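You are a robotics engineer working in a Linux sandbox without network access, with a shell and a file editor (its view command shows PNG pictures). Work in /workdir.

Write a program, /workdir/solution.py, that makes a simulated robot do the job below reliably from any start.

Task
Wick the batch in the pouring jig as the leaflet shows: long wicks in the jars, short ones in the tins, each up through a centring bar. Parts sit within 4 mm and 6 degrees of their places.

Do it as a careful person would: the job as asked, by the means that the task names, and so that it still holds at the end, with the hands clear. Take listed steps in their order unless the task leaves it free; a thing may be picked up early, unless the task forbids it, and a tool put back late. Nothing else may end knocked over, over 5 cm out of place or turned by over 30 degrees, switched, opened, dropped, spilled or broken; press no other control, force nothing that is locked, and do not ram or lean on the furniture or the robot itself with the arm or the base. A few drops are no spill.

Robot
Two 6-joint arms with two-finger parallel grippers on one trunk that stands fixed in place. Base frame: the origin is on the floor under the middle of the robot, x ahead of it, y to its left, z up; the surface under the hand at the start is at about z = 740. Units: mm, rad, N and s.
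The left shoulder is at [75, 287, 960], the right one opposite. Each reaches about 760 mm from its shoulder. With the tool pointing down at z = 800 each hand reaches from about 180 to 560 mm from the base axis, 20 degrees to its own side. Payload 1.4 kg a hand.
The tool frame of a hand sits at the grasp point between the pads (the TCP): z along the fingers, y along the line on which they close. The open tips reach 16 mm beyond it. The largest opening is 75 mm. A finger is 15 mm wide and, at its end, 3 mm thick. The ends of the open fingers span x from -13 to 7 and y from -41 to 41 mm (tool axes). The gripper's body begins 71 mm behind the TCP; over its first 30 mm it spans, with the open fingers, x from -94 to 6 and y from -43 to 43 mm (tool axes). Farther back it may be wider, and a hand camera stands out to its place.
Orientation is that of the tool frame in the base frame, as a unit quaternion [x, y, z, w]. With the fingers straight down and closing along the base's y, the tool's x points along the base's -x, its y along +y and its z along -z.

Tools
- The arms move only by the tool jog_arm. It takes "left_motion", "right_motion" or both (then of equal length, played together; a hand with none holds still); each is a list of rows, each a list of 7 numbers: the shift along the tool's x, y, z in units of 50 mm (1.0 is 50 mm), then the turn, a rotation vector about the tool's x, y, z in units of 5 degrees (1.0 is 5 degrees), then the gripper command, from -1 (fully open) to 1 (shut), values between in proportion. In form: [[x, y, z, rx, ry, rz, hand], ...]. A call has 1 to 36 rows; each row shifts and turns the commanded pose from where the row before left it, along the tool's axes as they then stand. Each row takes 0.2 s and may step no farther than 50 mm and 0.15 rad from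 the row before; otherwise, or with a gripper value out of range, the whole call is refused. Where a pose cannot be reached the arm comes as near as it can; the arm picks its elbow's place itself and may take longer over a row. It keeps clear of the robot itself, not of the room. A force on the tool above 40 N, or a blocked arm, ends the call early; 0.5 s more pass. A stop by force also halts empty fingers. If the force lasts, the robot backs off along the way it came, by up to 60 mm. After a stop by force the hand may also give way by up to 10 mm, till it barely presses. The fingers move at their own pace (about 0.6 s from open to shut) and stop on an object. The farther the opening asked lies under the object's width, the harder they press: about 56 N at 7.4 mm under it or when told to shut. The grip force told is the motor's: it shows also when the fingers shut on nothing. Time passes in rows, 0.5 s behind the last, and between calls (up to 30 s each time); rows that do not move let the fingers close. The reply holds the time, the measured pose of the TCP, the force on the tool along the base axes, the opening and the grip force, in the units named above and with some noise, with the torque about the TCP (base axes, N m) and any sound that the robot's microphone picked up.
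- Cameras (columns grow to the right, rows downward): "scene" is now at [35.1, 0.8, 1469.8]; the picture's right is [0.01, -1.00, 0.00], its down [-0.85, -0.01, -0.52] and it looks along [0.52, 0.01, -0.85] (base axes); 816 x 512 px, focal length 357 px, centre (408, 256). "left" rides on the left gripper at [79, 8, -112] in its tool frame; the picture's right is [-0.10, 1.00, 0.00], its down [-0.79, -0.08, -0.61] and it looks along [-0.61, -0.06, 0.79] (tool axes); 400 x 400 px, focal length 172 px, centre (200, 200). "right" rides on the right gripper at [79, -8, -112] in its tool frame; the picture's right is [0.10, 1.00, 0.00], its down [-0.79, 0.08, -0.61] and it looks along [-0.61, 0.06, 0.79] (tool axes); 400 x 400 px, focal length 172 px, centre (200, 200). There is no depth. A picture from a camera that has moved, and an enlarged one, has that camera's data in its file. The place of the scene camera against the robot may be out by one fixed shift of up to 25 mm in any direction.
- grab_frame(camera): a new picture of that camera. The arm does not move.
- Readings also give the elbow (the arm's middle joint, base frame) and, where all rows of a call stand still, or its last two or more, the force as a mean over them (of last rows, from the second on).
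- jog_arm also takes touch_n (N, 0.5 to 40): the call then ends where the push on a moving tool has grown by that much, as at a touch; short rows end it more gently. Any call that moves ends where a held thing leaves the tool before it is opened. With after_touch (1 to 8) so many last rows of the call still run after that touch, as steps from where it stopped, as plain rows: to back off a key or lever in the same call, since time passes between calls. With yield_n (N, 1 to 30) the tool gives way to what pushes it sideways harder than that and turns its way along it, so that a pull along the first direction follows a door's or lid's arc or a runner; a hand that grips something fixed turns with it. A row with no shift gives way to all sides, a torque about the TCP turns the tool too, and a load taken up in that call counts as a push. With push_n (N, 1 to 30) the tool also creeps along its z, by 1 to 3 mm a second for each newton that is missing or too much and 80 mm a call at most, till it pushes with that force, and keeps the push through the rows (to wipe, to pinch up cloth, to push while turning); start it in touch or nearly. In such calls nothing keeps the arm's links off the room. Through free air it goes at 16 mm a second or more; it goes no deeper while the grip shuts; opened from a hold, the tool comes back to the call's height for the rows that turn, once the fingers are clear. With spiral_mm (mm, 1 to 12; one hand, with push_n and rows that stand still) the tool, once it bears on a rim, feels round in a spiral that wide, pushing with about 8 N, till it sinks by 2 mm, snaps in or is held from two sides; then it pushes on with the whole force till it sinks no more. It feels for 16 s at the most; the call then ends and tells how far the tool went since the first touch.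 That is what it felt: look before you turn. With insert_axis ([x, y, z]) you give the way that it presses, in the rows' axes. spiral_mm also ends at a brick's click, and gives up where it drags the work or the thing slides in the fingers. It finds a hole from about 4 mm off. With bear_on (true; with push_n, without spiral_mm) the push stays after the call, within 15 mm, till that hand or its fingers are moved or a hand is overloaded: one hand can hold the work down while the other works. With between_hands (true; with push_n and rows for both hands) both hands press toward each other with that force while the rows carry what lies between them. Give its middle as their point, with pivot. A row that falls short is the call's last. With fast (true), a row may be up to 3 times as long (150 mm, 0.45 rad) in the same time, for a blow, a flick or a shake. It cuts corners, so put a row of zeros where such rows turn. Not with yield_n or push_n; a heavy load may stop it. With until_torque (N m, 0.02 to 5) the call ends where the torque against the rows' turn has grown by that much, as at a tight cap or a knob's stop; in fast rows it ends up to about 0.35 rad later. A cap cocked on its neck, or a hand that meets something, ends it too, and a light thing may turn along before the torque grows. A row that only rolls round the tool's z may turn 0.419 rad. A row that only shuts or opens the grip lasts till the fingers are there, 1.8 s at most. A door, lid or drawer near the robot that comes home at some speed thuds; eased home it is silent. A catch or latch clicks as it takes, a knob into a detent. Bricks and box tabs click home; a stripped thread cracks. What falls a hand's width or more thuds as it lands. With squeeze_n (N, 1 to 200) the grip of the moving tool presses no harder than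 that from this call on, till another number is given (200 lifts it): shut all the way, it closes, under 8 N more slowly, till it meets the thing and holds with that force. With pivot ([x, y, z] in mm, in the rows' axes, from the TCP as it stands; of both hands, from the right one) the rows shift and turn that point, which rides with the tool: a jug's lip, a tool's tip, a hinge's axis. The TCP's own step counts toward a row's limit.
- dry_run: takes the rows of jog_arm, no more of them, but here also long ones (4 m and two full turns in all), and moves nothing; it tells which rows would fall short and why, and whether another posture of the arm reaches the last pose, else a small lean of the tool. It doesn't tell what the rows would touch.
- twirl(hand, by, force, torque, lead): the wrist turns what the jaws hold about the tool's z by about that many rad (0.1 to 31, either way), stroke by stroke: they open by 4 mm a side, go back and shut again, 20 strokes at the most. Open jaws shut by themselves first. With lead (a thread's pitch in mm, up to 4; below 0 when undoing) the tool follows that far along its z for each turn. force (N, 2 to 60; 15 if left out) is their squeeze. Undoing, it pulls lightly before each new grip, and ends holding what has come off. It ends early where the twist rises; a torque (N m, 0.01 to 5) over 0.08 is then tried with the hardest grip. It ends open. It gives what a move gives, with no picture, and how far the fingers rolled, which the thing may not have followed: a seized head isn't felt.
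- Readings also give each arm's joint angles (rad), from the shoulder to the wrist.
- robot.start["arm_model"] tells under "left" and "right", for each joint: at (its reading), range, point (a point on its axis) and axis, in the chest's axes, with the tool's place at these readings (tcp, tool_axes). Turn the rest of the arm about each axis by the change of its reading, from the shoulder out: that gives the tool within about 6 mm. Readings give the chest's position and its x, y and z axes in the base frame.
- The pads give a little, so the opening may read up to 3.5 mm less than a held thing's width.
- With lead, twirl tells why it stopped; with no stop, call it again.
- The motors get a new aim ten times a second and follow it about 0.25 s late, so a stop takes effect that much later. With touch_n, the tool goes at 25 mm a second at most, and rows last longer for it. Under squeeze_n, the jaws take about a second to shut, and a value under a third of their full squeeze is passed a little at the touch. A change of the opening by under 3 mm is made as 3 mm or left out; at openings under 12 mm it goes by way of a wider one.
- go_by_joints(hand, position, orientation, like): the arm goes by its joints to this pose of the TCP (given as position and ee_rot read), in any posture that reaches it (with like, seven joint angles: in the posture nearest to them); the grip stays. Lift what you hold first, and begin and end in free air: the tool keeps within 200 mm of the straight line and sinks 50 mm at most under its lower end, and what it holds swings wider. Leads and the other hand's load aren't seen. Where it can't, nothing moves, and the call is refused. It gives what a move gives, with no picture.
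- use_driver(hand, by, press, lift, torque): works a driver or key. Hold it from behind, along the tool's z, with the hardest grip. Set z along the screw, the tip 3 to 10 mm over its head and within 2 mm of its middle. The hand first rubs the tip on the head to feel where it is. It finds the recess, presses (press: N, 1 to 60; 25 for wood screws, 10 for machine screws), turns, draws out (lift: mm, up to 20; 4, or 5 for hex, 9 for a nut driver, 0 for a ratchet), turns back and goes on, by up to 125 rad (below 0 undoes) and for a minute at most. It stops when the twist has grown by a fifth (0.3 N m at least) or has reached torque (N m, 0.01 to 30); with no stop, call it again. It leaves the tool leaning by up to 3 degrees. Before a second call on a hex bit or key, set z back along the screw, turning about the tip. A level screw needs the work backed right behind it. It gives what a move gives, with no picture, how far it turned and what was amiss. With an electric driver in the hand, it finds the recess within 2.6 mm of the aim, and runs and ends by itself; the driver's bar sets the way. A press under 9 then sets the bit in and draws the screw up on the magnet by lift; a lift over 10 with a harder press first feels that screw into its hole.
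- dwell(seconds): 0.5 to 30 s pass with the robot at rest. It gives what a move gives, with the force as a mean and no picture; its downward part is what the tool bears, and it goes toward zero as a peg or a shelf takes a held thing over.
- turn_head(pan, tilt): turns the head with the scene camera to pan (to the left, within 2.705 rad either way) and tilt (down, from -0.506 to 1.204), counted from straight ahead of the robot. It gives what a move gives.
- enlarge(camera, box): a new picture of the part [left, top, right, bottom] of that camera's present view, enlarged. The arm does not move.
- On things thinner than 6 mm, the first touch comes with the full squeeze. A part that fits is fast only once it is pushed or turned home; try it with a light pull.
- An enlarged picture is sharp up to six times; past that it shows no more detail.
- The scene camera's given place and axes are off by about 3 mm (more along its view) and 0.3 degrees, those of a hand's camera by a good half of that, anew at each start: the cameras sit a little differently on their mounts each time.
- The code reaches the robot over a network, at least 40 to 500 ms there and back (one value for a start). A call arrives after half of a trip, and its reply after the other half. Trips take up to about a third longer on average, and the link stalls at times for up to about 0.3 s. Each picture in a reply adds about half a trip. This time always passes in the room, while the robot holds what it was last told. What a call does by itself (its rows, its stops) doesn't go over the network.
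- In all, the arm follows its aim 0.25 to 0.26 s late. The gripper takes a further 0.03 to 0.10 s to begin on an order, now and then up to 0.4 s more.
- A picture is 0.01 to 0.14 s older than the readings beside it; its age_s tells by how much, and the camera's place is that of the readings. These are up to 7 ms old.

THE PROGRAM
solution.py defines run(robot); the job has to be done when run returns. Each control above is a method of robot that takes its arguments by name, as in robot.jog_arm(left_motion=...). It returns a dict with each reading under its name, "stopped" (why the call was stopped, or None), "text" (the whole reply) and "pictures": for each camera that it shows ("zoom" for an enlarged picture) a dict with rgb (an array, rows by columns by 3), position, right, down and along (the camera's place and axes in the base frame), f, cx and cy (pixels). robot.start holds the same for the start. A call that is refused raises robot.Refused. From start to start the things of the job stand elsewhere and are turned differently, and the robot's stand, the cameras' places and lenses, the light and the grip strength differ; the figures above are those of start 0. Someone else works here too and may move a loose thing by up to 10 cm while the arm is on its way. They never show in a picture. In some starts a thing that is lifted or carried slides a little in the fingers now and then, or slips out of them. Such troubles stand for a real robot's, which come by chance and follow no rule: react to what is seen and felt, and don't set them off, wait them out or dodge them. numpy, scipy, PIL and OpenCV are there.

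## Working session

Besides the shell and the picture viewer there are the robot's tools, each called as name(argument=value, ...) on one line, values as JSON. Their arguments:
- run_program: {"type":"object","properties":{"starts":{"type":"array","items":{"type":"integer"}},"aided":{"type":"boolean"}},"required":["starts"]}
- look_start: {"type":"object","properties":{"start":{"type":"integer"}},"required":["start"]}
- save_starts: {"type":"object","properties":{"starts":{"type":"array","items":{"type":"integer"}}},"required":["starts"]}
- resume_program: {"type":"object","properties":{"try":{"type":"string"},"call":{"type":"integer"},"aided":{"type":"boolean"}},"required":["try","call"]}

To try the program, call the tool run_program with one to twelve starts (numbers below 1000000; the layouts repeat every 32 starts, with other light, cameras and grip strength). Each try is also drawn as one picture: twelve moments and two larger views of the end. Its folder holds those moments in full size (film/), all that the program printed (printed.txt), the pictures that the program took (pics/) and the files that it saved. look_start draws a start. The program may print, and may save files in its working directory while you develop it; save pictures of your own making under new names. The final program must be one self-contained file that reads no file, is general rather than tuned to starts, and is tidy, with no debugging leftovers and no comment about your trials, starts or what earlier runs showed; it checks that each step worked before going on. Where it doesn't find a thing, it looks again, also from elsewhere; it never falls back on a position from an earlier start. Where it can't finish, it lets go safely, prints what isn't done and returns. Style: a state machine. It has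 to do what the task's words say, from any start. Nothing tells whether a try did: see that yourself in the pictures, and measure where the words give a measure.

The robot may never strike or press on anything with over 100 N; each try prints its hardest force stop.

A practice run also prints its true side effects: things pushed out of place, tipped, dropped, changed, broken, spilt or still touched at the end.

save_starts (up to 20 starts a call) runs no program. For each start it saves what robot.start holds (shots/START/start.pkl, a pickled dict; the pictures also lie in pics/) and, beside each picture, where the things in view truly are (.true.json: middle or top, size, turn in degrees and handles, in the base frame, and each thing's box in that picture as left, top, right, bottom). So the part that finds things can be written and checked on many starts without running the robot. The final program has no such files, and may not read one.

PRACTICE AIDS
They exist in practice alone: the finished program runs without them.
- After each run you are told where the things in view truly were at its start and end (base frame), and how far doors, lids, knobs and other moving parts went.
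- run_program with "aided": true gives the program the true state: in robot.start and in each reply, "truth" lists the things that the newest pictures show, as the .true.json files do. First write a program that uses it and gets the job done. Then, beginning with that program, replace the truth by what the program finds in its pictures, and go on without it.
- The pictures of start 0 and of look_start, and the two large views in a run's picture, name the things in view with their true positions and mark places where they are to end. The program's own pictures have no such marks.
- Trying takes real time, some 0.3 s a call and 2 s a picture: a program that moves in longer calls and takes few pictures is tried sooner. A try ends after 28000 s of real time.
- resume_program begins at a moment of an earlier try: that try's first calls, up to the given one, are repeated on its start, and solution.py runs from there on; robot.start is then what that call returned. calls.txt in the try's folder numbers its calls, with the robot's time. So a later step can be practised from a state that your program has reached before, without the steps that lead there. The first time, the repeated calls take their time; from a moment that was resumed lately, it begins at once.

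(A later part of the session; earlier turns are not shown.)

run_program(starts=[96,97,98,99,100,101,102,103,104,105,106,107], aided=true)

```text
start 96: the program ran to its end; ended at 1159 s after 619 calls; force stops 0; side effects: none; picture: runs/023_start96/film.png
truly, at the start (base frame, mm): amber jar middle [393.0, 210.0, 774.0], turned 167.0 degrees; long wick middle [314.0, -145.0, 789.0], turned -59.0 degrees; centring bar middle [598.0, 223.0, 748.0], turned 170.0 degrees; low tin middle [627.0, -93.0, 760.0], turned 71.0 degrees; short wick middle [666.0, 244.0, 775.0], turned 90.0 degrees; centring bar middle [321.0, 36.0, 748.0], turned 36.0 degrees; amber jar middle [559.0, 133.0, 774.0], turned 13.0 degrees; long wick middle [462.0, -261.0, 789.0], turned -61.0 degrees; centring bar middle [409.0, 28.0, 748.0], turned -95.0 degrees; low tin middle [554.0, -193.0, 760.0], turned 10.0 degrees; short wick middle [456.0, 304.0, 775.0], turned -54.0 degrees; centring bar middle [381.0, -145.0, 748.0], turned -32.0 degrees; amber jar middle [641.0, 35.0, 774.0], turned -105.0 degrees; long wick middle [592.0, -261.0, 789.0], turned -81.0 degrees; centring bar middle [647.0, -242.0, 748.0], turned -79.0 degrees; rotor hub middle [390.0, -490.0, 755.0], turned -90.0 degrees
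truly, at the end (base frame, mm): amber jar middle [484.0, 180.0, 787.0], turned 167.0 degrees; long wick middle [314.0, -145.0, 789.0], turned -59.0 degrees; centring bar middle [598.0, 223.0, 748.0], turned 170.0 degrees; low tin middle [485.0, 100.0, 773.0], turned 112.0 degrees; short wick middle [666.0, 244.0, 775.0], turned 90.0 degrees; centring bar middle [315.0, 44.0, 748.0], turned 27.0 degrees; amber jar middle [502.0, 7.0, 787.0], turned -4.0 degrees; long wick middle [462.0, -261.0, 789.0], turned -61.0 degrees; centring bar middle [409.0, 28.0, 748.0], turned -95.0 degrees; low tin middle [485.0, -61.0, 773.0], turned 171.0 degrees; short wick middle [456.0, 304.0, 775.0], turned -54.0 degrees; centring bar middle [381.0, -145.0, 748.0], turned -32.0 degrees; amber jar middle [485.0, -140.0, 787.0], turned -35.0 degrees; long wick middle [592.0, -261.0, 789.0], turned -81.0 degrees; centring bar middle [647.0, -242.0, 748.0], turned -79.0 degrees; rotor hub middle [390.0, -490.0, 755.0], turned -90.0 degrees
#56 PLAN {'topple': {'jar': 1, 'long wick': 0}, 'aside': {'short wick': 0}}
#184 STAGED drop jar 0
#185 Setback: the jar has left the fingers
#290 STOPPED stopped in row 12 (left hand): the held thing left the tool; the commanded pose is now the measured one
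#291 Setback: the jar has left the fingers
#302 Setback: the jar does not show at its place
#318 Setback: the jar or a thing near it is not where it was
#484 Setback: no jar is in view
#582 Setback: no jar is in view
#589 Setback: no jar is in view
#595 Setback: no jar is in view
#601 Setback: no jar is in view
#619 Not done: pocket 3 has no jar in place
#619 END t=1129 real 1107 cpu 191

start 97: the program ran to its end; ended at 1097 s after 784 calls; force stops 0; side effects: none; picture: runs/023_start97/film.png
truly, at the start (base frame, mm): amber jar middle [268.0, 158.0, 774.0], turned 178.0 degrees; long wick middle [380.0, -293.0, 789.0], turned -94.0 degrees; centring bar middle [337.0, -30.0, 748.0], turned -22.0 degrees; low tin middle [512.0, -196.0, 760.0], turned 16.0 degrees; short wick middle [328.0, 228.0, 775.0], turned 85.0 degrees; centring bar middle [262.0, 24.0, 748.0], turned 171.0 degrees; amber jar middle [513.0, 187.0, 774.0], turned -52.0 degrees; long wick middle [563.0, -308.0, 789.0], turned -65.0 degrees; centring bar middle [592.0, 62.0, 748.0], turned 5.0 degrees; low tin middle [597.0, -230.0, 760.0], turned -84.0 degrees; short wick middle [533.0, 20.0, 775.0], turned 4.0 degrees; centring bar middle [295.0, -264.0, 748.0], turned -83.0 degrees; amber jar middle [526.0, -71.0, 774.0], turned -90.0 degrees; long wick middle [418.0, -310.0, 789.0], turned -100.0 degrees; centring bar middle [311.0, -107.0, 748.0], turned 68.0 degrees; rotor hub middle [340.0, -540.0, 755.0], turned -90.0 degrees
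truly, at the end (base frame, mm): amber jar middle [435.0, 130.0, 787.0], turned -106.0 degrees; centring bar middle [435.0, -30.0, 823.0], turned 0.0 degrees; low tin middle [435.0, -110.0, 773.0], turned -30.0 degrees; short wick middle [434.0, 50.0, 793.0], turned 89.0 degrees; centring bar middle [435.0, -191.0, 823.0], turned 180.0 degrees; amber jar middle [435.0, -29.0, 787.0], turned -105.0 degrees; long wick middle [435.0, 130.0, 807.0], turned -79.0 degrees; centring bar middle [435.0, 129.0, 823.0], turned 0.0 degrees; low tin middle [434.0, 50.0, 773.0], turned -9.0 degrees; centring bar middle [434.0, -111.0, 795.0], turned 0.0 degrees; amber jar middle [435.0, -190.0, 787.0], turned 105.0 degrees; long wick middle [435.0, -29.0, 807.0], turned -67.0 degrees; centring bar middle [433.0, 49.0, 795.0], turned 179.0 degrees; rotor hub middle [340.0, -540.0, 755.0], turned -90.0 degrees; rotor vane middle [434.0, -522.0, 764.0], turned -90.0 degrees; rotor vane middle [434.0, -404.0, 764.0], turned 90.0 degrees
#61 PLAN {'topple': {'jar': 0}, 'aside': {'long wick': 0}}
#132 STAGED drop jar 0
#133 Setback: the jar has left the fingers
#345 STAGED aside long wick
#364 Trying again: the long wick sits badly
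#510 Setback: the bar or a thing near it is not where it was
#784 END t=1096 real 1162 cpu 141

start 98: the program ran to its end; ended at 1368 s after 855 calls; force stops 0; side effects: none; picture: runs/023_start98/film.png
truly, at the start (base frame, mm): amber jar middle [234.0, 282.0, 774.0], turned 168.0 degrees; long wick middle [313.0, -283.0, 789.0], turned -84.0 degrees; centring bar middle [248.0, -7.0, 748.0], turned -113.0 degrees; low tin middle [236.0, -146.0, 760.0], turned -133.0 degrees; short wick middle [562.0, 91.0, 775.0], turned -172.0 degrees; centring bar middle [260.0, 109.0, 748.0], turned -83.0 degrees; amber jar middle [533.0, 222.0, 774.0], turned 61.0 degrees; long wick middle [333.0, -244.0, 789.0], turned -80.0 degrees; centring bar middle [329.0, -41.0, 748.0], turned -90.0 degrees; low tin middle [515.0, -169.0, 760.0], turned 87.0 degrees; short wick middle [499.0, 286.0, 775.0], turned -108.0 degrees; centring bar middle [548.0, -66.0, 748.0], turned 104.0 degrees; amber jar middle [475.0, 27.0, 774.0], turned -5.0 degrees; long wick middle [531.0, -248.0, 789.0], turned -71.0 degrees; centring bar middle [232.0, -291.0, 748.0], turned 73.0 degrees; rotor vane middle [384.0, -354.0, 764.0], turned 90.0 degrees
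truly, at the end (base frame, mm): amber jar middle [385.0, 21.0, 787.0], turned 145.0 degrees; centring bar middle [385.0, -59.0, 795.0], turned 179.0 degrees; low tin middle [384.0, 100.0, 773.0], turned 76.0 degrees; centring bar middle [384.0, 99.0, 795.0], turned 0.0 degrees; amber jar middle [384.0, 180.0, 787.0], turned 60.0 degrees; centring bar middle [385.0, 179.0, 823.0], turned -180.0 degrees; low tin middle [385.0, -59.0, 773.0], turned 102.0 degrees; short wick middle [385.0, 100.0, 793.0], turned 40.0 degrees; centring bar middle [386.0, 20.0, 823.0], turned 1.0 degrees; amber jar middle [385.0, -139.0, 787.0], turned -169.0 degrees; long wick middle [385.0, 180.0, 807.0], turned 171.0 degrees; centring bar middle [385.0, -139.0, 823.0], turned 0.0 degrees; rotor hub middle [290.0, -490.0, 755.0], turned -90.0 degrees; rotor vane middle [384.0, -472.0, 764.0], turned -90.0 degrees; rotor vane middle [384.0, -354.0, 764.0], turned 90.0 degrees; rotor vane middle [440.0, -472.0, 764.0], turned -90.0 degrees
#58 PLAN {'topple': {'jar': 0, 'short wick': 1}, 'aside': {'long wick': 0}}
#153 Setback: the jar or a thing near it is not where it was
#177 STAGED drop jar 0
#178 Setback: the jar has left the fingers
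#342 STAGED drop short wick 0
#343 Setback: the short wick has left the fingers
#452 STAGED aside long wick
#470 Trying again: the long wick sits badly
#855 END t=1366 real 1370 cpu 158

start 99: the program ran to its end; ended at 1188 s after 815 calls; force stops 0; side effects: none; picture: runs/023_start99/film.png
truly, at the start (base frame, mm): amber jar middle [525.0, 355.0, 774.0], turned 177.0 degrees; long wick middle [377.0, -192.0, 789.0], turned -88.0 degrees; centring bar middle [289.0, 170.0, 748.0], turned 20.0 degrees; low tin middle [615.0, 246.0, 760.0], turned 14.0 degrees; short wick middle [353.0, 225.0, 775.0], turned -60.0 degrees; centring bar middle [582.0, 65.0, 748.0], turned -173.0 degrees; amber jar middle [304.0, 378.0, 774.0], turned 97.0 degrees; long wick middle [384.0, -124.0, 789.0], turned -121.0 degrees; centring bar middle [586.0, 154.0, 748.0], turned -70.0 degrees; low tin middle [615.0, -91.0, 760.0], turned 108.0 degrees; short wick middle [525.0, 104.0, 775.0], turned -92.0 degrees; centring bar middle [295.0, 46.0, 748.0], turned -32.0 degrees; amber jar middle [518.0, 171.0, 774.0], turned -86.0 degrees; long wick middle [504.0, -83.0, 789.0], turned -90.0 degrees; centring bar middle [272.0, -36.0, 748.0], turned -89.0 degrees; rotor hub middle [340.0, -390.0, 755.0], turned -90.0 degrees
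truly, at the end (base frame, mm): amber jar middle [435.0, 281.0, 787.0], turned -17.0 degrees; centring bar middle [436.0, 40.0, 795.0], turned 0.0 degrees; low tin middle [436.0, 200.0, 773.0], turned -61.0 degrees; short wick middle [436.0, 200.0, 793.0], turned 15.0 degrees; centring bar middle [434.0, 280.0, 823.0], turned 180.0 degrees; amber jar middle [435.0, 119.0, 787.0], turned 87.0 degrees; long wick middle [435.0, 280.0, 807.0], turned -120.0 degrees; centring bar middle [434.0, -42.0, 823.0], turned 0.0 degrees; low tin middle [435.0, 40.0, 773.0], turned 48.0 degrees; centring bar middle [437.0, 201.0, 795.0], turned 0.0 degrees; amber jar middle [434.0, -40.0, 787.0], turned -116.0 degrees; long wick middle [435.0, 120.0, 807.0], turned 172.0 degrees; centring bar middle [435.0, 121.0, 823.0], turned 0.0 degrees; rotor hub middle [340.0, -390.0, 755.0], turned -90.0 degrees; wax fir tree middle [365.0, -695.0, 768.0], turned -90.0 degrees; carousel base middle [450.0, -555.0, 757.0], turned -90.0 degrees
#53 PLAN {'topple': {'jar': 0, 'short wick': 0}, 'aside': {'short wick': 1}}
#117 Setback: the jar or a thing near it is not where it was
#141 STAGED drop jar 0
#142 Setback: the jar has left the fingers
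#259 STAGED drop short wick 0
#260 Setback: the short wick has left the fingers
#377 STAGED aside short wick
#399 Trying again: the short wick sits badly
#815 END t=1186 real 1233 cpu 163

start 100: the program ran to its end; ended at 1252 s after 852 calls; force stops 0; side effects: none; picture: runs/023_start100/film.png
truly, at the start (base frame, mm): amber jar middle [524.0, 5.0, 774.0], turned 28.0 degrees; long wick middle [307.0, -122.0, 789.0], turned -112.0 degrees; centring bar middle [240.0, 151.0, 748.0], turned 20.0 degrees; low tin middle [466.0, -88.0, 760.0], turned -27.0 degrees; short wick middle [486.0, 165.0, 775.0], turned 159.0 degrees; centring bar middle [237.0, 98.0, 748.0], turned -7.0 degrees; amber jar middle [483.0, 254.0, 774.0], turned 31.0 degrees; long wick middle [290.0, -267.0, 789.0], turned -91.0 degrees; centring bar middle [293.0, 19.0, 748.0], turned -73.0 degrees; low tin middle [558.0, -205.0, 760.0], turned 119.0 degrees; short wick middle [534.0, 324.0, 775.0], turned -69.0 degrees; centring bar middle [251.0, -58.0, 748.0], turned -28.0 degrees; amber jar middle [267.0, 287.0, 774.0], turned 50.0 degrees; long wick middle [448.0, -257.0, 789.0], turned -78.0 degrees; centring bar middle [240.0, -163.0, 748.0], turned -78.0 degrees; leaflet middle [694.0, 99.0, 873.0], turned -94.0 degrees
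truly, at the end (base frame, mm): amber jar middle [385.0, -140.0, 787.0], turned 63.0 degrees; centring bar middle [385.0, 180.0, 823.0], turned 0.0 degrees; low tin middle [384.0, 101.0, 773.0], turned 15.0 degrees; short wick middle [385.0, 100.0, 793.0], turned -10.0 degrees; centring bar middle [384.0, 19.0, 823.0], turned -1.0 degrees; amber jar middle [384.0, 180.0, 787.0], turned 16.0 degrees; centring bar middle [384.0, 99.0, 795.0], turned 0.0 degrees; low tin middle [385.0, -60.0, 773.0], turned 165.0 degrees; short wick middle [385.0, -61.0, 793.0], turned 31.0 degrees; centring bar middle [385.0, -140.0, 823.0], turned 180.0 degrees; amber jar middle [385.0, 20.0, 787.0], turned 97.0 degrees; long wick middle [385.0, 20.0, 807.0], turned 157.0 degrees; centring bar middle [384.0, -60.0, 795.0], turned 0.0 degrees; rotor hub middle [290.0, -490.0, 755.0], turned -90.0 degrees; rotor vane middle [384.0, -472.0, 764.0], turned -90.0 degrees; carousel base middle [400.0, -655.0, 757.0], turned -90.0 degrees
#58 PLAN {'topple': {'jar': 2, 'tin': 1}, 'aside': {'long wick': 0}}
#98 STAGED drop tin 50
#99 Setback: the tin has left the fingers
#224 STAGED drop jar 0
#225 Setback: the jar has left the fingers
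#365 STAGED aside long wick
#386 Trying again: the long wick sits badly
#390 Setback: the long wick or a thing near it is not where it was
#401 Trying again: the long wick sits badly
#405 Setback: the long wick or a thing near it is not where it was
#416 Trying again: the long wick sits badly
#852 END t=1251 real 1312 cpu 191

start 101: the program ran to its end; ended at 1165 s after 720 calls; force stops 0; side effects: none; picture: runs/023_start101/film.png
truly, at the start (base frame, mm): amber jar middle [512.0, 305.0, 774.0], turned 154.0 degrees; long wick middle [298.0, -115.0, 789.0], turned -103.0 degrees; centring bar middle [335.0, 282.0, 748.0], turned -11.0 degrees; low tin middle [593.0, 24.0, 760.0], turned -90.0 degrees; centring bar middle [274.0, 210.0, 748.0], turned 121.0 degrees; amber jar middle [334.0, 377.0, 774.0], turned 17.0 degrees; long wick middle [358.0, -144.0, 789.0], turned -53.0 degrees; centring bar middle [340.0, 129.0, 748.0], turned -29.0 degrees; low tin middle [540.0, -61.0, 760.0], turned -82.0 degrees; short wick middle [615.0, 264.0, 775.0], turned -105.0 degrees; centring bar middle [333.0, 45.0, 748.0], turned -12.0 degrees; amber jar middle [516.0, 120.0, 774.0], turned -97.0 degrees; long wick middle [453.0, -165.0, 789.0], turned -87.0 degrees; centring bar middle [338.0, -36.0, 748.0], turned 36.0 degrees; rotor hub middle [340.0, -390.0, 755.0], turned -90.0 degrees; rotor vane middle [434.0, -372.0, 764.0], turned -90.0 degrees
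truly, at the end (base frame, mm): amber jar middle [435.0, 281.0, 787.0], turned -71.0 degrees; long wick middle [435.0, 279.0, 807.0], turned 97.0 degrees; centring bar middle [435.0, 278.0, 823.0], turned -1.0 degrees; low tin middle [435.0, 200.0, 773.0], turned -150.0 degrees; short wick middle [436.0, 40.0, 793.0], turned 14.0 degrees; centring bar middle [435.0, 199.0, 795.0], turned 179.0 degrees; amber jar middle [435.0, -40.0, 787.0], turned -149.0 degrees; long wick middle [435.0, 121.0, 807.0], turned 8.0 degrees; centring bar middle [436.0, 120.0, 823.0], turned 0.0 degrees; low tin middle [435.0, 40.0, 773.0], turned -142.0 degrees; short wick middle [435.0, 200.0, 793.0], turned 151.0 degrees; centring bar middle [435.0, -39.0, 823.0], turned 0.0 degrees; amber jar middle [435.0, 120.0, 787.0], turned 24.0 degrees; centring bar middle [436.0, 40.0, 795.0], turned -180.0 degrees; rotor hub middle [340.0, -390.0, 755.0], turned -90.0 degrees; wax fir tree middle [365.0, -695.0, 768.0], turned -90.0 degrees
#50 PLAN {'topple': {'jar': 0}, 'aside': {'short wick': 1}}
#121 STAGED drop jar 0
#122 Setback: the jar has left the fingers
#293 STAGED aside short wick
#314 Trying again: the short wick sits badly
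#433 Trying again: the long wick sits badly
#720 END t=1162 real 1143 cpu 121

start 102: the program ran to its end; ended at 1171 s after 716 calls; force stops 0; side effects: none; picture: runs/023_start102/film.png
truly, at the start (base frame, mm): amber jar middle [513.0, 373.0, 774.0], turned -115.0 degrees; long wick middle [372.0, -145.0, 789.0], turned -84.0 degrees; centring bar middle [625.0, 456.0, 748.0], turned 148.0 degrees; low tin middle [541.0, 65.0, 760.0], turned -123.0 degrees; short wick middle [370.0, 264.0, 775.0], turned -104.0 degrees; centring bar middle [263.0, 255.0, 748.0], turned 106.0 degrees; amber jar middle [541.0, 244.0, 774.0], turned -85.0 degrees; long wick middle [434.0, -92.0, 789.0], turned -76.0 degrees; centring bar middle [335.0, 156.0, 748.0], turned 1.0 degrees; low tin middle [507.0, -18.0, 760.0], turned -9.0 degrees; short wick middle [320.0, 226.0, 775.0], turned 168.0 degrees; centring bar middle [336.0, 59.0, 748.0], turned 22.0 degrees; amber jar middle [545.0, 170.0, 774.0], turned -90.0 degrees; long wick middle [528.0, -127.0, 789.0], turned -86.0 degrees; centring bar middle [336.0, -42.0, 748.0], turned -155.0 degrees; rotor vane middle [434.0, -204.0, 764.0], turned 90.0 degrees
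truly, at the end (base frame, mm): amber jar middle [435.0, 170.0, 787.0], turned -106.0 degrees; long wick middle [435.0, 169.0, 807.0], turned -122.0 degrees; centring bar middle [434.0, 9.0, 823.0], turned 180.0 degrees; low tin middle [435.0, 250.0, 773.0], turned -77.0 degrees; short wick middle [434.0, 90.0, 793.0], turned -132.0 degrees; centring bar middle [435.0, 251.0, 795.0], turned 180.0 degrees; amber jar middle [434.0, 11.0, 787.0], turned -115.0 degrees; centring bar middle [435.0, 167.0, 823.0], turned -1.0 degrees; low tin middle [434.0, 90.0, 773.0], turned -26.0 degrees; short wick middle [435.0, 250.0, 793.0], turned 91.0 degrees; centring bar middle [434.0, 331.0, 823.0], turned 180.0 degrees; amber jar middle [434.0, 330.0, 787.0], turned 90.0 degrees; long wick middle [434.0, 10.0, 807.0], turned -70.0 degrees; centring bar middle [433.0, 90.0, 795.0], turned 0.0 degrees; wax fir tree middle [365.0, -645.0, 768.0], turned -90.0 degrees; rotor hub middle [340.0, -340.0, 755.0], turned -90.0 degrees
#50 PLAN {'topple': {'jar': 0}, 'aside': {'short wick': 0}}
#140 STAGED drop jar 0
#141 Setback: the jar has left the fingers
#266 STAGED aside short wick
#286 Trying again: the short wick sits badly
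#716 END t=1168 real 1149 cpu 108

start 103: the program ran to its end; ended at 1271 s after 706 calls; force stops 0; side effects: none; picture: runs/023_start103/film.png
truly, at the start (base frame, mm): amber jar middle [557.0, 249.0, 774.0], turned -171.0 degrees; long wick middle [285.0, -209.0, 789.0], turned -67.0 degrees; centring bar middle [300.0, 292.0, 748.0], turned -93.0 degrees; low tin middle [555.0, 126.0, 760.0], turned 177.0 degrees; short wick middle [472.0, 104.0, 775.0], turned 33.0 degrees; centring bar middle [464.0, 225.0, 748.0], turned -49.0 degrees; amber jar middle [408.0, 326.0, 774.0], turned -152.0 degrees; long wick middle [359.0, -219.0, 789.0], turned -63.0 degrees; centring bar middle [286.0, 118.0, 748.0], turned 83.0 degrees; low tin middle [497.0, -113.0, 760.0], turned 12.0 degrees; short wick middle [254.0, 246.0, 775.0], turned -166.0 degrees; centring bar middle [257.0, -89.0, 748.0], turned -116.0 degrees; amber jar middle [547.0, 40.0, 774.0], turned 149.0 degrees; long wick middle [368.0, -175.0, 789.0], turned -118.0 degrees; centring bar middle [567.0, -198.0, 748.0], turned -97.0 degrees; rotor vane middle [384.0, -304.0, 764.0], turned 90.0 degrees
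truly, at the end (base frame, mm): amber jar middle [385.0, -89.0, 787.0], turned 77.0 degrees; long wick middle [385.0, 230.0, 807.0], turned -148.0 degrees; centring bar middle [384.0, 69.0, 823.0], turned 180.0 degrees; low tin middle [386.0, 150.0, 773.0], turned -17.0 degrees; centring bar middle [384.0, 230.0, 823.0], turned 0.0 degrees; amber jar middle [384.0, 230.0, 787.0], turned -167.0 degrees; centring bar middle [386.0, 149.0, 795.0], turned -180.0 degrees; low tin middle [385.0, -10.0, 773.0], turned -123.0 degrees; short wick middle [386.0, 150.0, 793.0], turned 167.0 degrees; centring bar middle [386.0, -11.0, 795.0], turned 180.0 degrees; amber jar middle [384.0, 71.0, 787.0], turned 120.0 degrees; centring bar middle [385.0, -91.0, 823.0], turned 0.0 degrees; rotor hub middle [290.0, -440.0, 755.0], turned -90.0 degrees; rotor vane middle [384.0, -422.0, 764.0], turned -90.0 degrees; carousel base middle [400.0, -605.0, 757.0], turned -90.0 degrees; wax fir tree middle [315.0, -745.0, 768.0], turned -90.0 degrees
#54 Setback: the tin or a thing near it is not where it was
#74 PLAN {'topple': {'jar': 1}, 'aside': {'short wick': 1}}
#173 STAGED drop jar 0
#174 Setback: the jar has left the fingers
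#327 STAGED aside short wick
#666 Trying again: the bar did not go over the wick
#706 END t=1267 real 1236 cpu 131

start 104: the program ran to its end; ended at 776 s after 395 calls; force stops 0; side effects: none; picture: runs/023_start104/film.png
truly, at the start (base frame, mm): amber jar middle [436.0, 397.0, 774.0], turned 165.0 degrees; long wick middle [231.0, -111.0, 789.0], turned -89.0 degrees; centring bar middle [348.0, 256.0, 748.0], turned 162.0 degrees; low tin middle [545.0, 32.0, 760.0], turned 149.0 degrees; short wick middle [241.0, 304.0, 775.0], turned -75.0 degrees; centring bar middle [322.0, 172.0, 748.0], turned -11.0 degrees; amber jar middle [508.0, 139.0, 774.0], turned -67.0 degrees; long wick middle [380.0, -190.0, 789.0], turned -68.0 degrees; centring bar middle [287.0, 58.0, 748.0], turned 139.0 degrees; low tin middle [253.0, -179.0, 760.0], turned -93.0 degrees; short wick middle [513.0, 240.0, 775.0], turned 19.0 degrees; centring bar middle [569.0, -83.0, 748.0], turned -166.0 degrees; amber jar middle [600.0, 142.0, 774.0], turned -19.0 degrees; long wick middle [569.0, -209.0, 789.0], turned -88.0 degrees; centring bar middle [341.0, -42.0, 748.0], turned -99.0 degrees; rotor vane middle [434.0, -304.0, 764.0], turned 90.0 degrees
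truly, at the end (base frame, mm): amber jar middle [488.0, 422.0, 774.0], turned 172.0 degrees; long wick middle [231.0, -111.0, 789.0], turned -89.0 degrees; centring bar middle [348.0, 256.0, 748.0], turned 162.0 degrees; low tin middle [435.0, 151.0, 773.0], turned -150.0 degrees; short wick middle [241.0, 304.0, 775.0], turned -75.0 degrees; centring bar middle [322.0, 172.0, 748.0], turned -11.0 degrees; amber jar middle [435.0, 230.0, 787.0], turned -142.0 degrees; long wick middle [380.0, -190.0, 789.0], turned -68.0 degrees; centring bar middle [287.0, 58.0, 748.0], turned 139.0 degrees; low tin middle [435.0, -9.0, 773.0], turned 57.0 degrees; short wick middle [513.0, 240.0, 775.0], turned 19.0 degrees; centring bar middle [313.0, -305.0, 748.0], turned -120.0 degrees; amber jar middle [434.0, 70.0, 787.0], turned -49.0 degrees; long wick middle [569.0, -209.0, 789.0], turned -88.0 degrees; centring bar middle [341.0, -42.0, 748.0], turned -99.0 degrees; rotor hub middle [340.0, -440.0, 755.0], turned -90.0 degrees
#56 PLAN {'topple': {'jar': 0, 'tin': 1}, 'aside': {'long wick': 0}}
#162 STAGED drop jar 0
#163 Setback: the jar has left the fingers
#244 Setback: the jar or a thing near it is not where it was
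#259 Setback: the jar or a thing near it is not where it was
#274 Setback: the jar or a thing near it is not where it was
#289 Setback: the jar or a thing near it is not where it was
#395 Not done: pocket 5 has no jar in place
#395 END t=776 real 920 cpu 176

start 105: the program ran to its end; ended at 1546 s after 902 calls; force stops 0; side effects: none; picture: runs/023_start105/film.png
truly, at the start (base frame, mm): amber jar middle [547.0, 186.0, 774.0], turned 57.0 degrees; long wick middle [340.0, -322.0, 789.0], turned -122.0 degrees; centring bar middle [358.0, 188.0, 748.0], turned 74.0 degrees; low tin middle [530.0, -145.0, 760.0], turned 158.0 degrees; short wick middle [575.0, 37.0, 775.0], turned -110.0 degrees; centring bar middle [248.0, 39.0, 748.0], turned -133.0 degrees; amber jar middle [494.0, 40.0, 774.0], turned -63.0 degrees; long wick middle [415.0, -371.0, 789.0], turned -129.0 degrees; centring bar middle [280.0, -86.0, 748.0], turned -21.0 degrees; low tin middle [474.0, -253.0, 760.0], turned 69.0 degrees; short wick middle [220.0, 210.0, 775.0], turned -26.0 degrees; centring bar middle [215.0, -458.0, 748.0], turned 142.0 degrees; amber jar middle [475.0, -40.0, 774.0], turned 1.0 degrees; long wick middle [459.0, -359.0, 789.0], turned -113.0 degrees; centring bar middle [283.0, -247.0, 748.0], turned -144.0 degrees; rotor vane middle [384.0, -454.0, 764.0], turned 90.0 degrees
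truly, at the end (base frame, mm): amber jar middle [385.0, -79.0, 787.0], turned 29.0 degrees; centring bar middle [386.0, -2.0, 795.0], turned 0.0 degrees; low tin middle [386.0, 0.0, 773.0], turned 24.0 degrees; centring bar middle [384.0, 78.0, 823.0], turned -1.0 degrees; amber jar middle [384.0, 80.0, 787.0], turned -12.0 degrees; long wick middle [385.0, 79.0, 807.0], turned 179.0 degrees; centring bar middle [385.0, -159.0, 795.0], turned -179.0 degrees; low tin middle [385.0, -160.0, 773.0], turned -155.0 degrees; short wick middle [386.0, -1.0, 793.0], turned 168.0 degrees; centring bar middle [385.0, -239.0, 823.0], turned -179.0 degrees; amber jar middle [386.0, -240.0, 787.0], turned 123.0 degrees; long wick middle [384.0, -79.0, 807.0], turned -158.0 degrees; centring bar middle [385.0, -80.0, 823.0], turned -180.0 degrees; rotor hub middle [290.0, -590.0, 755.0], turned -90.0 degrees; rotor vane middle [384.0, -572.0, 764.0], turned -90.0 degrees; rotor vane middle [384.0, -454.0, 764.0], turned 90.0 degrees
#53 Setback: the bar or a thing near it is not where it was
#74 PLAN {'topple': {'jar': 2, 'long wick': 1}, 'aside': {'long wick': 0}}
#141 STOPPED stopped in row 14 (right hand): the held thing left the tool; the commanded pose is now the measured one
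#142 Setback: the jar has left the fingers
#209 STAGED drop jar 0
#210 Setback: the jar has left the fingers
#293 STOPPED stopped in row 10 (left hand): the held thing left the tool; the commanded pose is now the measured one
#294 Setback: the jar has left the fingers
#318 STOPPED stopped in row 16 (right hand): the held thing left the tool; the commanded pose is now the measured one
#319 Setback: the jar has left the fingers
#513 STAGED aside long wick
#543 STAGED drop long wick 25
#544 Setback: the long wick has left the fingers
#902 END t=1544 real 1530 cpu 200

start 106: the program ran to its end; ended at 783 s after 445 calls; force stops 0; side effects: none; picture: runs/023_start106/film.png
truly, at the start (base frame, mm): amber jar middle [271.0, 413.0, 774.0], turned -131.0 degrees; long wick middle [311.0, -120.0, 789.0], turned -66.0 degrees; centring bar middle [587.0, 270.0, 748.0], turned 96.0 degrees; low tin middle [463.0, 276.0, 760.0], turned 178.0 degrees; short wick middle [467.0, 184.0, 775.0], turned 78.0 degrees; centring bar middle [254.0, 67.0, 748.0], turned 10.0 degrees; amber jar middle [305.0, 283.0, 774.0], turned -50.0 degrees; long wick middle [424.0, -130.0, 789.0], turned -100.0 degrees; centring bar middle [466.0, 107.0, 748.0], turned -143.0 degrees; low tin middle [538.0, -20.0, 760.0], turned -52.0 degrees; short wick middle [511.0, 186.0, 775.0], turned 165.0 degrees; centring bar middle [276.0, -235.0, 748.0], turned -4.0 degrees; amber jar middle [469.0, 379.0, 774.0], turned -56.0 degrees; long wick middle [569.0, -147.0, 789.0], turned -59.0 degrees; centring bar middle [303.0, -46.0, 748.0], turned 113.0 degrees; rotor vane middle [384.0, -372.0, 764.0], turned -90.0 degrees
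truly, at the end (base frame, mm): amber jar middle [384.0, 280.0, 787.0], turned 140.0 degrees; long wick middle [311.0, -120.0, 789.0], turned -66.0 degrees; centring bar middle [587.0, 270.0, 748.0], turned 96.0 degrees; low tin middle [384.0, 200.0, 773.0], turned 89.0 degrees; short wick middle [383.0, 200.0, 793.0], turned -171.0 degrees; centring bar middle [254.0, 67.0, 748.0], turned 10.0 degrees; amber jar middle [384.0, 119.0, 787.0], turned -96.0 degrees; long wick middle [424.0, -130.0, 789.0], turned -100.0 degrees; centring bar middle [466.0, 107.0, 748.0], turned -143.0 degrees; low tin middle [385.0, 39.0, 773.0], turned 110.0 degrees; short wick middle [392.0, 200.0, 796.0], turned -86.0 degrees; centring bar middle [276.0, -235.0, 748.0], turned -4.0 degrees; amber jar middle [385.0, -40.0, 787.0], turned 108.0 degrees; long wick middle [569.0, -147.0, 789.0], turned -59.0 degrees; centring bar middle [303.0, -46.0, 748.0], turned 113.0 degrees; rotor hub middle [290.0, -390.0, 755.0], turned -90.0 degrees
#59 PLAN {'topple': {'jar': 1}, 'aside': {'short wick': 0}}
#165 STAGED drop jar 0
#166 Setback: the jar has left the fingers
#224 Setback: the jar has left the fingers
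#295 STAGED aside short wick
#313 Setback: the short wick does not show at its place
#380 Trying again: the short wick sits badly
#391 Setback: the short wick is not between the fingers
#402 Setback: no hand can take the short wick
#409 Setback: no hand can take the short wick
#415 Setback: no hand can take the short wick
#421 Setback: no hand can take the short wick
#427 Setback: no hand can take the short wick
#445 Not done: pocket 4 has no short wick in place
#445 END t=738 real 896 cpu 138

start 107: the program ran to its end; ended at 1186 s after 794 calls; force stops 0; side effects: none; picture: runs/023_start107/film.png
truly, at the start (base frame, mm): amber jar middle [513.0, 253.0, 774.0], turned 34.0 degrees; long wick middle [385.0, -100.0, 789.0], turned -89.0 degrees; centring bar middle [283.0, 268.0, 748.0], turned 123.0 degrees; low tin middle [521.0, -12.0, 760.0], turned 45.0 degrees; short wick middle [481.0, 402.0, 775.0], turned 90.0 degrees; centring bar middle [348.0, 374.0, 748.0], turned -90.0 degrees; amber jar middle [602.0, 273.0, 774.0], turned 112.0 degrees; long wick middle [338.0, -116.0, 789.0], turned -76.0 degrees; centring bar middle [293.0, 80.0, 748.0], turned -14.0 degrees; low tin middle [587.0, -126.0, 760.0], turned -105.0 degrees; short wick middle [294.0, 352.0, 775.0], turned -119.0 degrees; centring bar middle [257.0, 155.0, 748.0], turned 10.0 degrees; amber jar middle [540.0, 155.0, 774.0], turned -79.0 degrees; long wick middle [469.0, -162.0, 789.0], turned -71.0 degrees; centring bar middle [333.0, -40.0, 748.0], turned -159.0 degrees; rotor hub middle [340.0, -390.0, 755.0], turned -90.0 degrees
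truly, at the end (base frame, mm): amber jar middle [435.0, 281.0, 787.0], turned 17.0 degrees; long wick middle [435.0, 120.0, 807.0], turned -43.0 degrees; centring bar middle [436.0, 200.0, 795.0], turned -180.0 degrees; low tin middle [436.0, 201.0, 773.0], turned 105.0 degrees; short wick middle [434.0, 40.0, 793.0], turned -163.0 degrees; centring bar middle [435.0, 40.0, 795.0], turned 180.0 degrees; amber jar middle [434.0, 120.0, 787.0], turned 68.0 degrees; long wick middle [434.0, 281.0, 807.0], turned 27.0 degrees; centring bar middle [435.0, -41.0, 823.0], turned 180.0 degrees; low tin middle [434.0, 40.0, 773.0], turned -180.0 degrees; short wick middle [436.0, 200.0, 793.0], turned 158.0 degrees; centring bar middle [435.0, 280.0, 823.0], turned 0.0 degrees; amber jar middle [434.0, -40.0, 787.0], turned -90.0 degrees; long wick middle [435.0, -40.0, 807.0], turned 157.0 degrees; centring bar middle [435.0, 121.0, 823.0], turned 0.0 degrees; rotor hub middle [340.0, -390.0, 755.0], turned -90.0 degrees
#55 PLAN {'topple': {'jar': 0, 'short wick': 0}, 'aside': {'long wick': 0}}
#128 STAGED drop jar 0
#129 Setback: the jar has left the fingers
#144 Setback: the jar or a thing near it is not where it was
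#268 STAGED drop short wick 0
#269 Setback: the short wick has left the fingers
#411 STAGED aside long wick
#432 Trying again: the long wick sits badly
#436 Setback: the long wick or a thing near it is not where it was
#447 Trying again: the long wick sits badly
#794 END t=1185 real 1209 cpu 151
```

```bash
cd /workdir && for s in 96 97 98 99 100 101 102 103 104 105 106 107; do echo "== $s"; grep -E "TOPPLED|>>>|CHOOSE.*(\[[ 0-9.-]*\] -> \[|tilt -?(5[0-9]|[6-9][0-9]|1[0-9][0-9]) )" runs/023_start$s/log.txt | grep -v "PLAN\|TEXT\|END" | cut -c1-170 | head -24; done
```

```text
== 96
#38 t=62 CHOOSE jar at [649.3  20.9] -> [328.1 -71.5 740. ] left tilt 50 az -15/-90 open 74 gap 20/31
>>> #184 STAGED drop jar 0
>>> #185 Setback: the jar has left the fingers
>>> #290 STOPPED stopped in row 12 (left hand): the held thing left the tool; the commanded pose is now the measured one
>>> #291 Setback: the jar has left the fingers
>>> #302 Setback: the jar does not show at its place
>>> #318 Setback: the jar or a thing near it is not where it was
>>> #484 Setback: no jar is in view
>>> #582 Setback: no jar is in view
>>> #589 Setback: no jar is in view
>>> #595 Setback: no jar is in view
>>> #601 Setback: no jar is in view
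>>> #607 Setback: no jar is in view
>>> #613 Setback: no jar is in view
>>> #619 Setback: no jar is in view
>>> #619 Not done: pocket 3 has no jar in place
>>> #619 Not done: pocket 2 has no short wick in place
>>> #619 Not done: pocket 4 has no short wick in place
>>> #619 Not done: pocket 1 has no long wick in place
>>> #619 Not done: pocket 3 has no long wick in place
>>> #619 Not done: pocket 5 has no long wick in place
>>> #619 Not done: pocket 2 has no bar in place
>>> #619 Not done: pocket 4 has no bar in place
>>> #619 Not done: pocket 1 has no bar in place
== 97
>>> #132 STAGED drop jar 0
>>> #133 Setback: the jar has left the fingers
>>> #345 STAGED aside long wick
>>> #364 Trying again: the long wick sits badly
#436 t=614 CHOOSE long wick at [ 560.4 -305.9] -> [247.8 -57.  740. ] right tilt 16 az 0/90 open 30 gap 31/32
>>> #510 Setback: the bar or a thing near it is not where it was
== 98
>>> #153 Setback: the jar or a thing near it is not where it was
>>> #177 STAGED drop jar 0
>>> #178 Setback: the jar has left the fingers
>>> #342 STAGED drop short wick 0
>>> #343 Setback: the short wick has left the fingers
#350 TOPPLED short wick [534.    6.5 745.8] -111.52787033050062 true-est [1.3 0.6 0.2] tilt 97/96.9
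#350 t=580 CHOOSE short wick at [546.7  38.8] -> [504.4 102.3 740. ] right tilt -44 az 68/-75 SLIDE open 30 gap 0/11
>>> #452 STAGED aside long wick
>>> #470 Trying again: the long wick sits badly
#549 t=905 CHOOSE long wick at [ 534.6 -238.1] -> [295.9 -41.  740. ] right tilt 0 az 105/135 open 30 gap 56/36
== 99
>>> #117 Setback: the jar or a thing near it is not where it was
>>> #141 STAGED drop jar 0
>>> #142 Setback: the jar has left the fingers
>>> #259 STAGED drop short wick 0
>>> #260 Setback: the short wick has left the fingers
#267 TOPPLED short wick [349.8 210.1 745.8] 92.63494336575005 true-est [-0.1 -0.3  0.2] tilt 97/96.9
#314 t=461 CHOOSE short wick at [351.4 175.4] -> [328.1 327.9 740. ] left tilt -44 az -87/105 SLIDE open 30 gap 1/11
>>> #377 STAGED aside short wick
>>> #399 Trying again: the short wick sits badly
#517 t=769 CHOOSE long wick at [515.4 -84.2] -> [344.  -40.1 740. ] right tilt 16 az 30/45 open 30 gap 26/37
== 100
>>> #98 STAGED drop tin 50
>>> #99 Setback: the tin has left the fingers
>>> #224 STAGED drop jar 0
>>> #225 Setback: the jar has left the fingers
>>> #365 STAGED aside long wick
>>> #386 Trying again: the long wick sits badly
>>> #390 Setback: the long wick or a thing near it is not where it was
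>>> #401 Trying again: the long wick sits badly
>>> #405 Setback: the long wick or a thing near it is not where it was
>>> #416 Trying again: the long wick sits badly
#625 t=921 CHOOSE bar at [234.3  93.1] -> [263.9  72.3 740. ] left tilt -12 az -7/-90 SLIDE open 29 gap 10/25
#704 t=1030 CHOOSE bar at [247.8 -62.7] -> [264.   -7.7 740. ] left tilt 0 az -27/-90 SLIDE open 40 gap 6/27
#777 t=1140 CHOOSE bar at [236.2 146.9] -> [263.9  88.3 740. ] left tilt -12 az 20/-90 SLIDE open 40 gap 18/28
== 101
>>> #121 STAGED drop jar 0
>>> #122 Setback: the jar has left the fingers
#133 TOPPLED jar [334.3 413.5 767. ] 104.43056398013023 true-est [-0.1 -0.4  0. ] tilt 90/90.0
#195 t=321 CHOOSE jar at [342.8 380.6] -> 4 left tilt 56 az 104/-60 open 74 gap 12/25
>>> #293 STAGED aside short wick
>>> #314 Trying again: the short wick sits badly
>>> #433 Trying again: the long wick sits badly
== 102
>>> #140 STAGED drop jar 0
>>> #141 Setback: the jar has left the fingers
>>> #266 STAGED aside short wick
>>> #286 Trying again: the short wick sits badly
== 103
>>> #54 Setback: the tin or a thing near it is not where it was
>>> #173 STAGED drop jar 0
>>> #174 Setback: the jar has left the fingers
#185 TOPPLED jar [569.2 258.8 767. ] 100.79852341800606 true-est [-0.9 -0.8 -0. ] tilt 90/90.0
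#230 t=429 CHOOSE jar at [575.6 225.4] -> 4 left tilt 56 az 101/-30 open 74 gap 12/13
>>> #327 STAGED aside short wick
#416 t=762 CHOOSE long wick at [ 291.5 -213. ] -> [248.1  39.6 740. ] right tilt 0 az 75/-30 open 30 gap 40/40
>>> #666 Trying again: the bar did not go over the wick
== 104
#42 t=78 CHOOSE bar at [569.5 -74.7] -> [ 312.2 -295.8  740. ] right tilt 24 az 14/60 open 40 gap 37/25
>>> #162 STAGED drop jar 0
>>> #163 Setback: the jar has left the fingers
#174 TOPPLED jar [494.6 433.7 767. ] 34.81331880337348 true-est [-6.4 -3.5  7. ] tilt 0/90.0
#240 t=445 CHOOSE jar at [466.7 414.3] -> [ 280.1 -133.9  767. ] left tilt 114 az 35/-90 open 74 gap 60/20
>>> #244 Setback: the jar or a thing near it is not where it was
#255 TOPPLED jar [494.3 433.7 767. ] 35.06829928629252 true-est [-6.2 -3.5  7. ] tilt 0/90.0
#255 t=475 CHOOSE jar at [466.5 414.2] -> [224.  -31.9 767. ] left tilt 90 az 35/45 open 74 gap 75/15
>>> #259 Setback: the jar or a thing near it is not where it was
#270 TOPPLED jar [494.6 433.7 767. ] 34.932546856798474 true-est [-6.5 -3.5  7. ] tilt 0/90.0
#270 t=505 CHOOSE jar at [466.7 414.2] -> [ 280.1 -133.9  767. ] left tilt 114 az 35/-90 open 74 gap 60/20
>>> #274 Setback: the jar or a thing near it is not where it was
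#285 TOPPLED jar [494.3 433.7 767. ] 35.64793450710965 true-est [-6.2 -3.5  7. ] tilt 0/90.0
#285 t=534 CHOOSE jar at [466.7 413.9] -> [224.  -31.9 767. ] left tilt 90 az 36/45 open 74 gap 75/15
>>> #289 Setback: the jar or a thing near it is not where it was
#300 TOPPLED jar [494.7 433.9 767. ] 35.25484375042035 true-est [-6.6 -3.7  7. ] tilt 0/90.0
#300 t=564 CHOOSE jar at [467.  414.3] -> [ 280.1 -133.9  767. ] left tilt 114 az 35/-90 open 74 gap 60/20
>>> #304 Setback: the jar or a thing near it is not where it was
#315 TOPPLED jar [494.6 433.9 767. ] 34.872709191089434 true-est [-6.5 -3.7  7. ] tilt 0/90.0
#315 t=595 CHOOSE jar at [466.7 414.4] -> [224.  -31.9 767. ] left tilt 90 az 35/45 open 74 gap 75/15
>>> #319 Setback: the jar or a thing near it is not where it was
#330 TOPPLED jar [494.5 433.8 767. ] 35.36055060978148 true-est [-6.3 -3.6  7. ] tilt 0/90.0
#330 t=628 CHOOSE jar at [466.7 414.1] -> [ 280.1 -133.9  767. ] left tilt 114 az 35/-90 open 74 gap 60/20
>>> #334 Setback: the jar or a thing near it is not where it was
== 105
#46 t=76 CHOOSE bar at [ 277.8 -242.7] -> [280.   -6.3 740. ] right tilt 0 az 36/120 open 40 gap 16/16
>>> #53 Setback: the bar or a thing near it is not where it was
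>>> #141 STOPPED stopped in row 14 (right hand): the held thing left the tool; the commanded pose is now the measured one
>>> #142 Setback: the jar has left the fingers
#153 TOPPLED jar [575.2 -49.6 767. ] -50.42026369669286 true-est [-0.6 -0.7 -1. ] tilt 90/90.0
>>> #209 STAGED drop jar 0
>>> #210 Setback: the jar has left the fingers
#235 TOPPLED jar [574.7 -50.5 767. ] -50.423297529572274 true-est [-0.2  0.3 -1. ] tilt 90/90.0
#235 TOPPLED short wick [588.3  10.6 745.8] -80.45405344549867 true-est [-6.1 38.3 29.2] tilt 0/96.9
#267 t=480 CHOOSE jar at [553.  -24.3] -> [ 249.3 -180.5  767. ] left tilt 132 az -50/-90 open 65 gap 3/21
>>> #293 STOPPED stopped in row 10 (left hand): the held thing left the tool; the commanded pose is now the measured one
>>> #294 Setback: the jar has left the fingers
>>> #318 STOPPED stopped in row 16 (right hand): the held thing left the tool; the commanded pose is now the measured one
>>> #319 Setback: the jar has left the fingers
#330 TOPPLED jar [ 574.1 -173.1  767. ] -1.2636060914770395 true-est [-0.8 -0.2  0. ] tilt 90/90.0
#330 t=589 CHOOSE jar at [ 540.1 -172.3] -> [ 504.9 -115.   767. ] right tilt 114 az -1/-90 open 74 gap 14/33
#364 t=644 CHOOSE jar at [ 508.5 -113.6] -> 4 right tilt 56 az -90/-45 open 74 gap 12/20
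>>> #513 STAGED aside long wick
>>> #543 STAGED drop long wick 25
>>> #544 Setback: the long wick has left the fingers
#551 TOPPLED long wick [ 418.3 -348.7  745.8] -104.02063064950144 true-est [ 0.  -0.5  0.2] tilt 95/94.9
#588 t=1021 CHOOSE long wick at [ 430.1 -301.3] -> [247.1 104.6 750. ] right tilt 114 az -104/90 SLIDE open 30 gap 10/36
#620 t=1082 CHOOSE long wick at [250.5 106.8] -> [262.8 201.6 740. ] left tilt -44 az -89/75 SLIDE open 30 gap 6/11
== 106
>>> #165 STAGED drop jar 0
>>> #166 Setback: the jar has left the fingers
#177 TOPPLED jar [462.9 397.4 767. ] 103.97581609715387 true-est [-0.2 -3.9  0. ] tilt 90/90.0
#208 t=357 CHOOSE jar at [471.1 364.4] -> 4 left tilt 56 az 104/-60 open 74 gap 12/25
>>> #224 Setback: the jar has left the fingers
#235 TOPPLED jar [446.5 408.5 767. ] 104.13097628349205 true-est [-0.8 -3.9  0. ] tilt 90/90.0
#235 t=408 CHOOSE jar at [454.8 375.5] -> 4 left tilt 56 az 104/-60 open 74 gap 12/25
>>> #295 STAGED aside short wick
>>> #313 Setback: the short wick does not show at its place
#337 TOPPLED short wick [154.3 115.1 745.8] -93.67869134413601 true-est [228.   80.8  48.2] tilt 14/96.9
>>> #380 Trying again: the short wick sits badly
>>> #391 Setback: the short wick is not between the fingers
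>>> #402 Setback: no hand can take the short wick
#409 TOPPLED short wick [154.3 115.1 745.8] -93.67869134413601 true-est [227.   79.8  47.2] tilt 0/96.9
>>> #409 Setback: no hand can take the short wick
#415 TOPPLED short wick [154.3 115.1 745.8] -93.67869134413601 true-est [227.   79.8  47.2] tilt 0/96.9
>>> #415 Setback: no hand can take the short wick
#421 TOPPLED short wick [154.3 115.1 745.8] -93.67869134413601 true-est [227.   79.8  47.2] tilt 0/96.9
>>> #421 Setback: no hand can take the short wick
#427 TOPPLED short wick [154.3 115.1 745.8] -93.67869134413601 true-est [227.   79.8  47.2] tilt 0/96.9
>>> #427 Setback: no hand can take the short wick
#433 TOPPLED short wick [154.3 115.1 745.8] -93.67869134413601 true-est [227.   79.8  47.2] tilt 0/96.9
>>> #433 Setback: no hand can take the short wick
#439 TOPPLED short wick [154.3 115.1 745.8] -93.67869134413601 true-est [227.   79.8  47.2] tilt 0/96.9
== 107
>>> #128 STAGED drop jar 0
>>> #129 Setback: the jar has left the fingers
>>> #144 Setback: the jar or a thing near it is not where it was
>>> #268 STAGED drop short wick 0
>>> #269 Setback: the short wick has left the fingers
#276 TOPPLED short wick [333.8 267.8 745.8] -102.49631482689621 true-est [0.7 0.6 0.2] tilt 97/96.9
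#312 t=468 CHOOSE short wick at [341.3 301.8] -> [ 248.  -104.1  740. ] right tilt -44 az 78/-60 SLIDE open 18 gap 1/11
>>> #411 STAGED aside long wick
>>> #432 Trying again: the long wick sits badly
>>> #436 Setback: the long wick or a thing near it is not where it was
>>> #447 Trying again: the long wick sits badly
```

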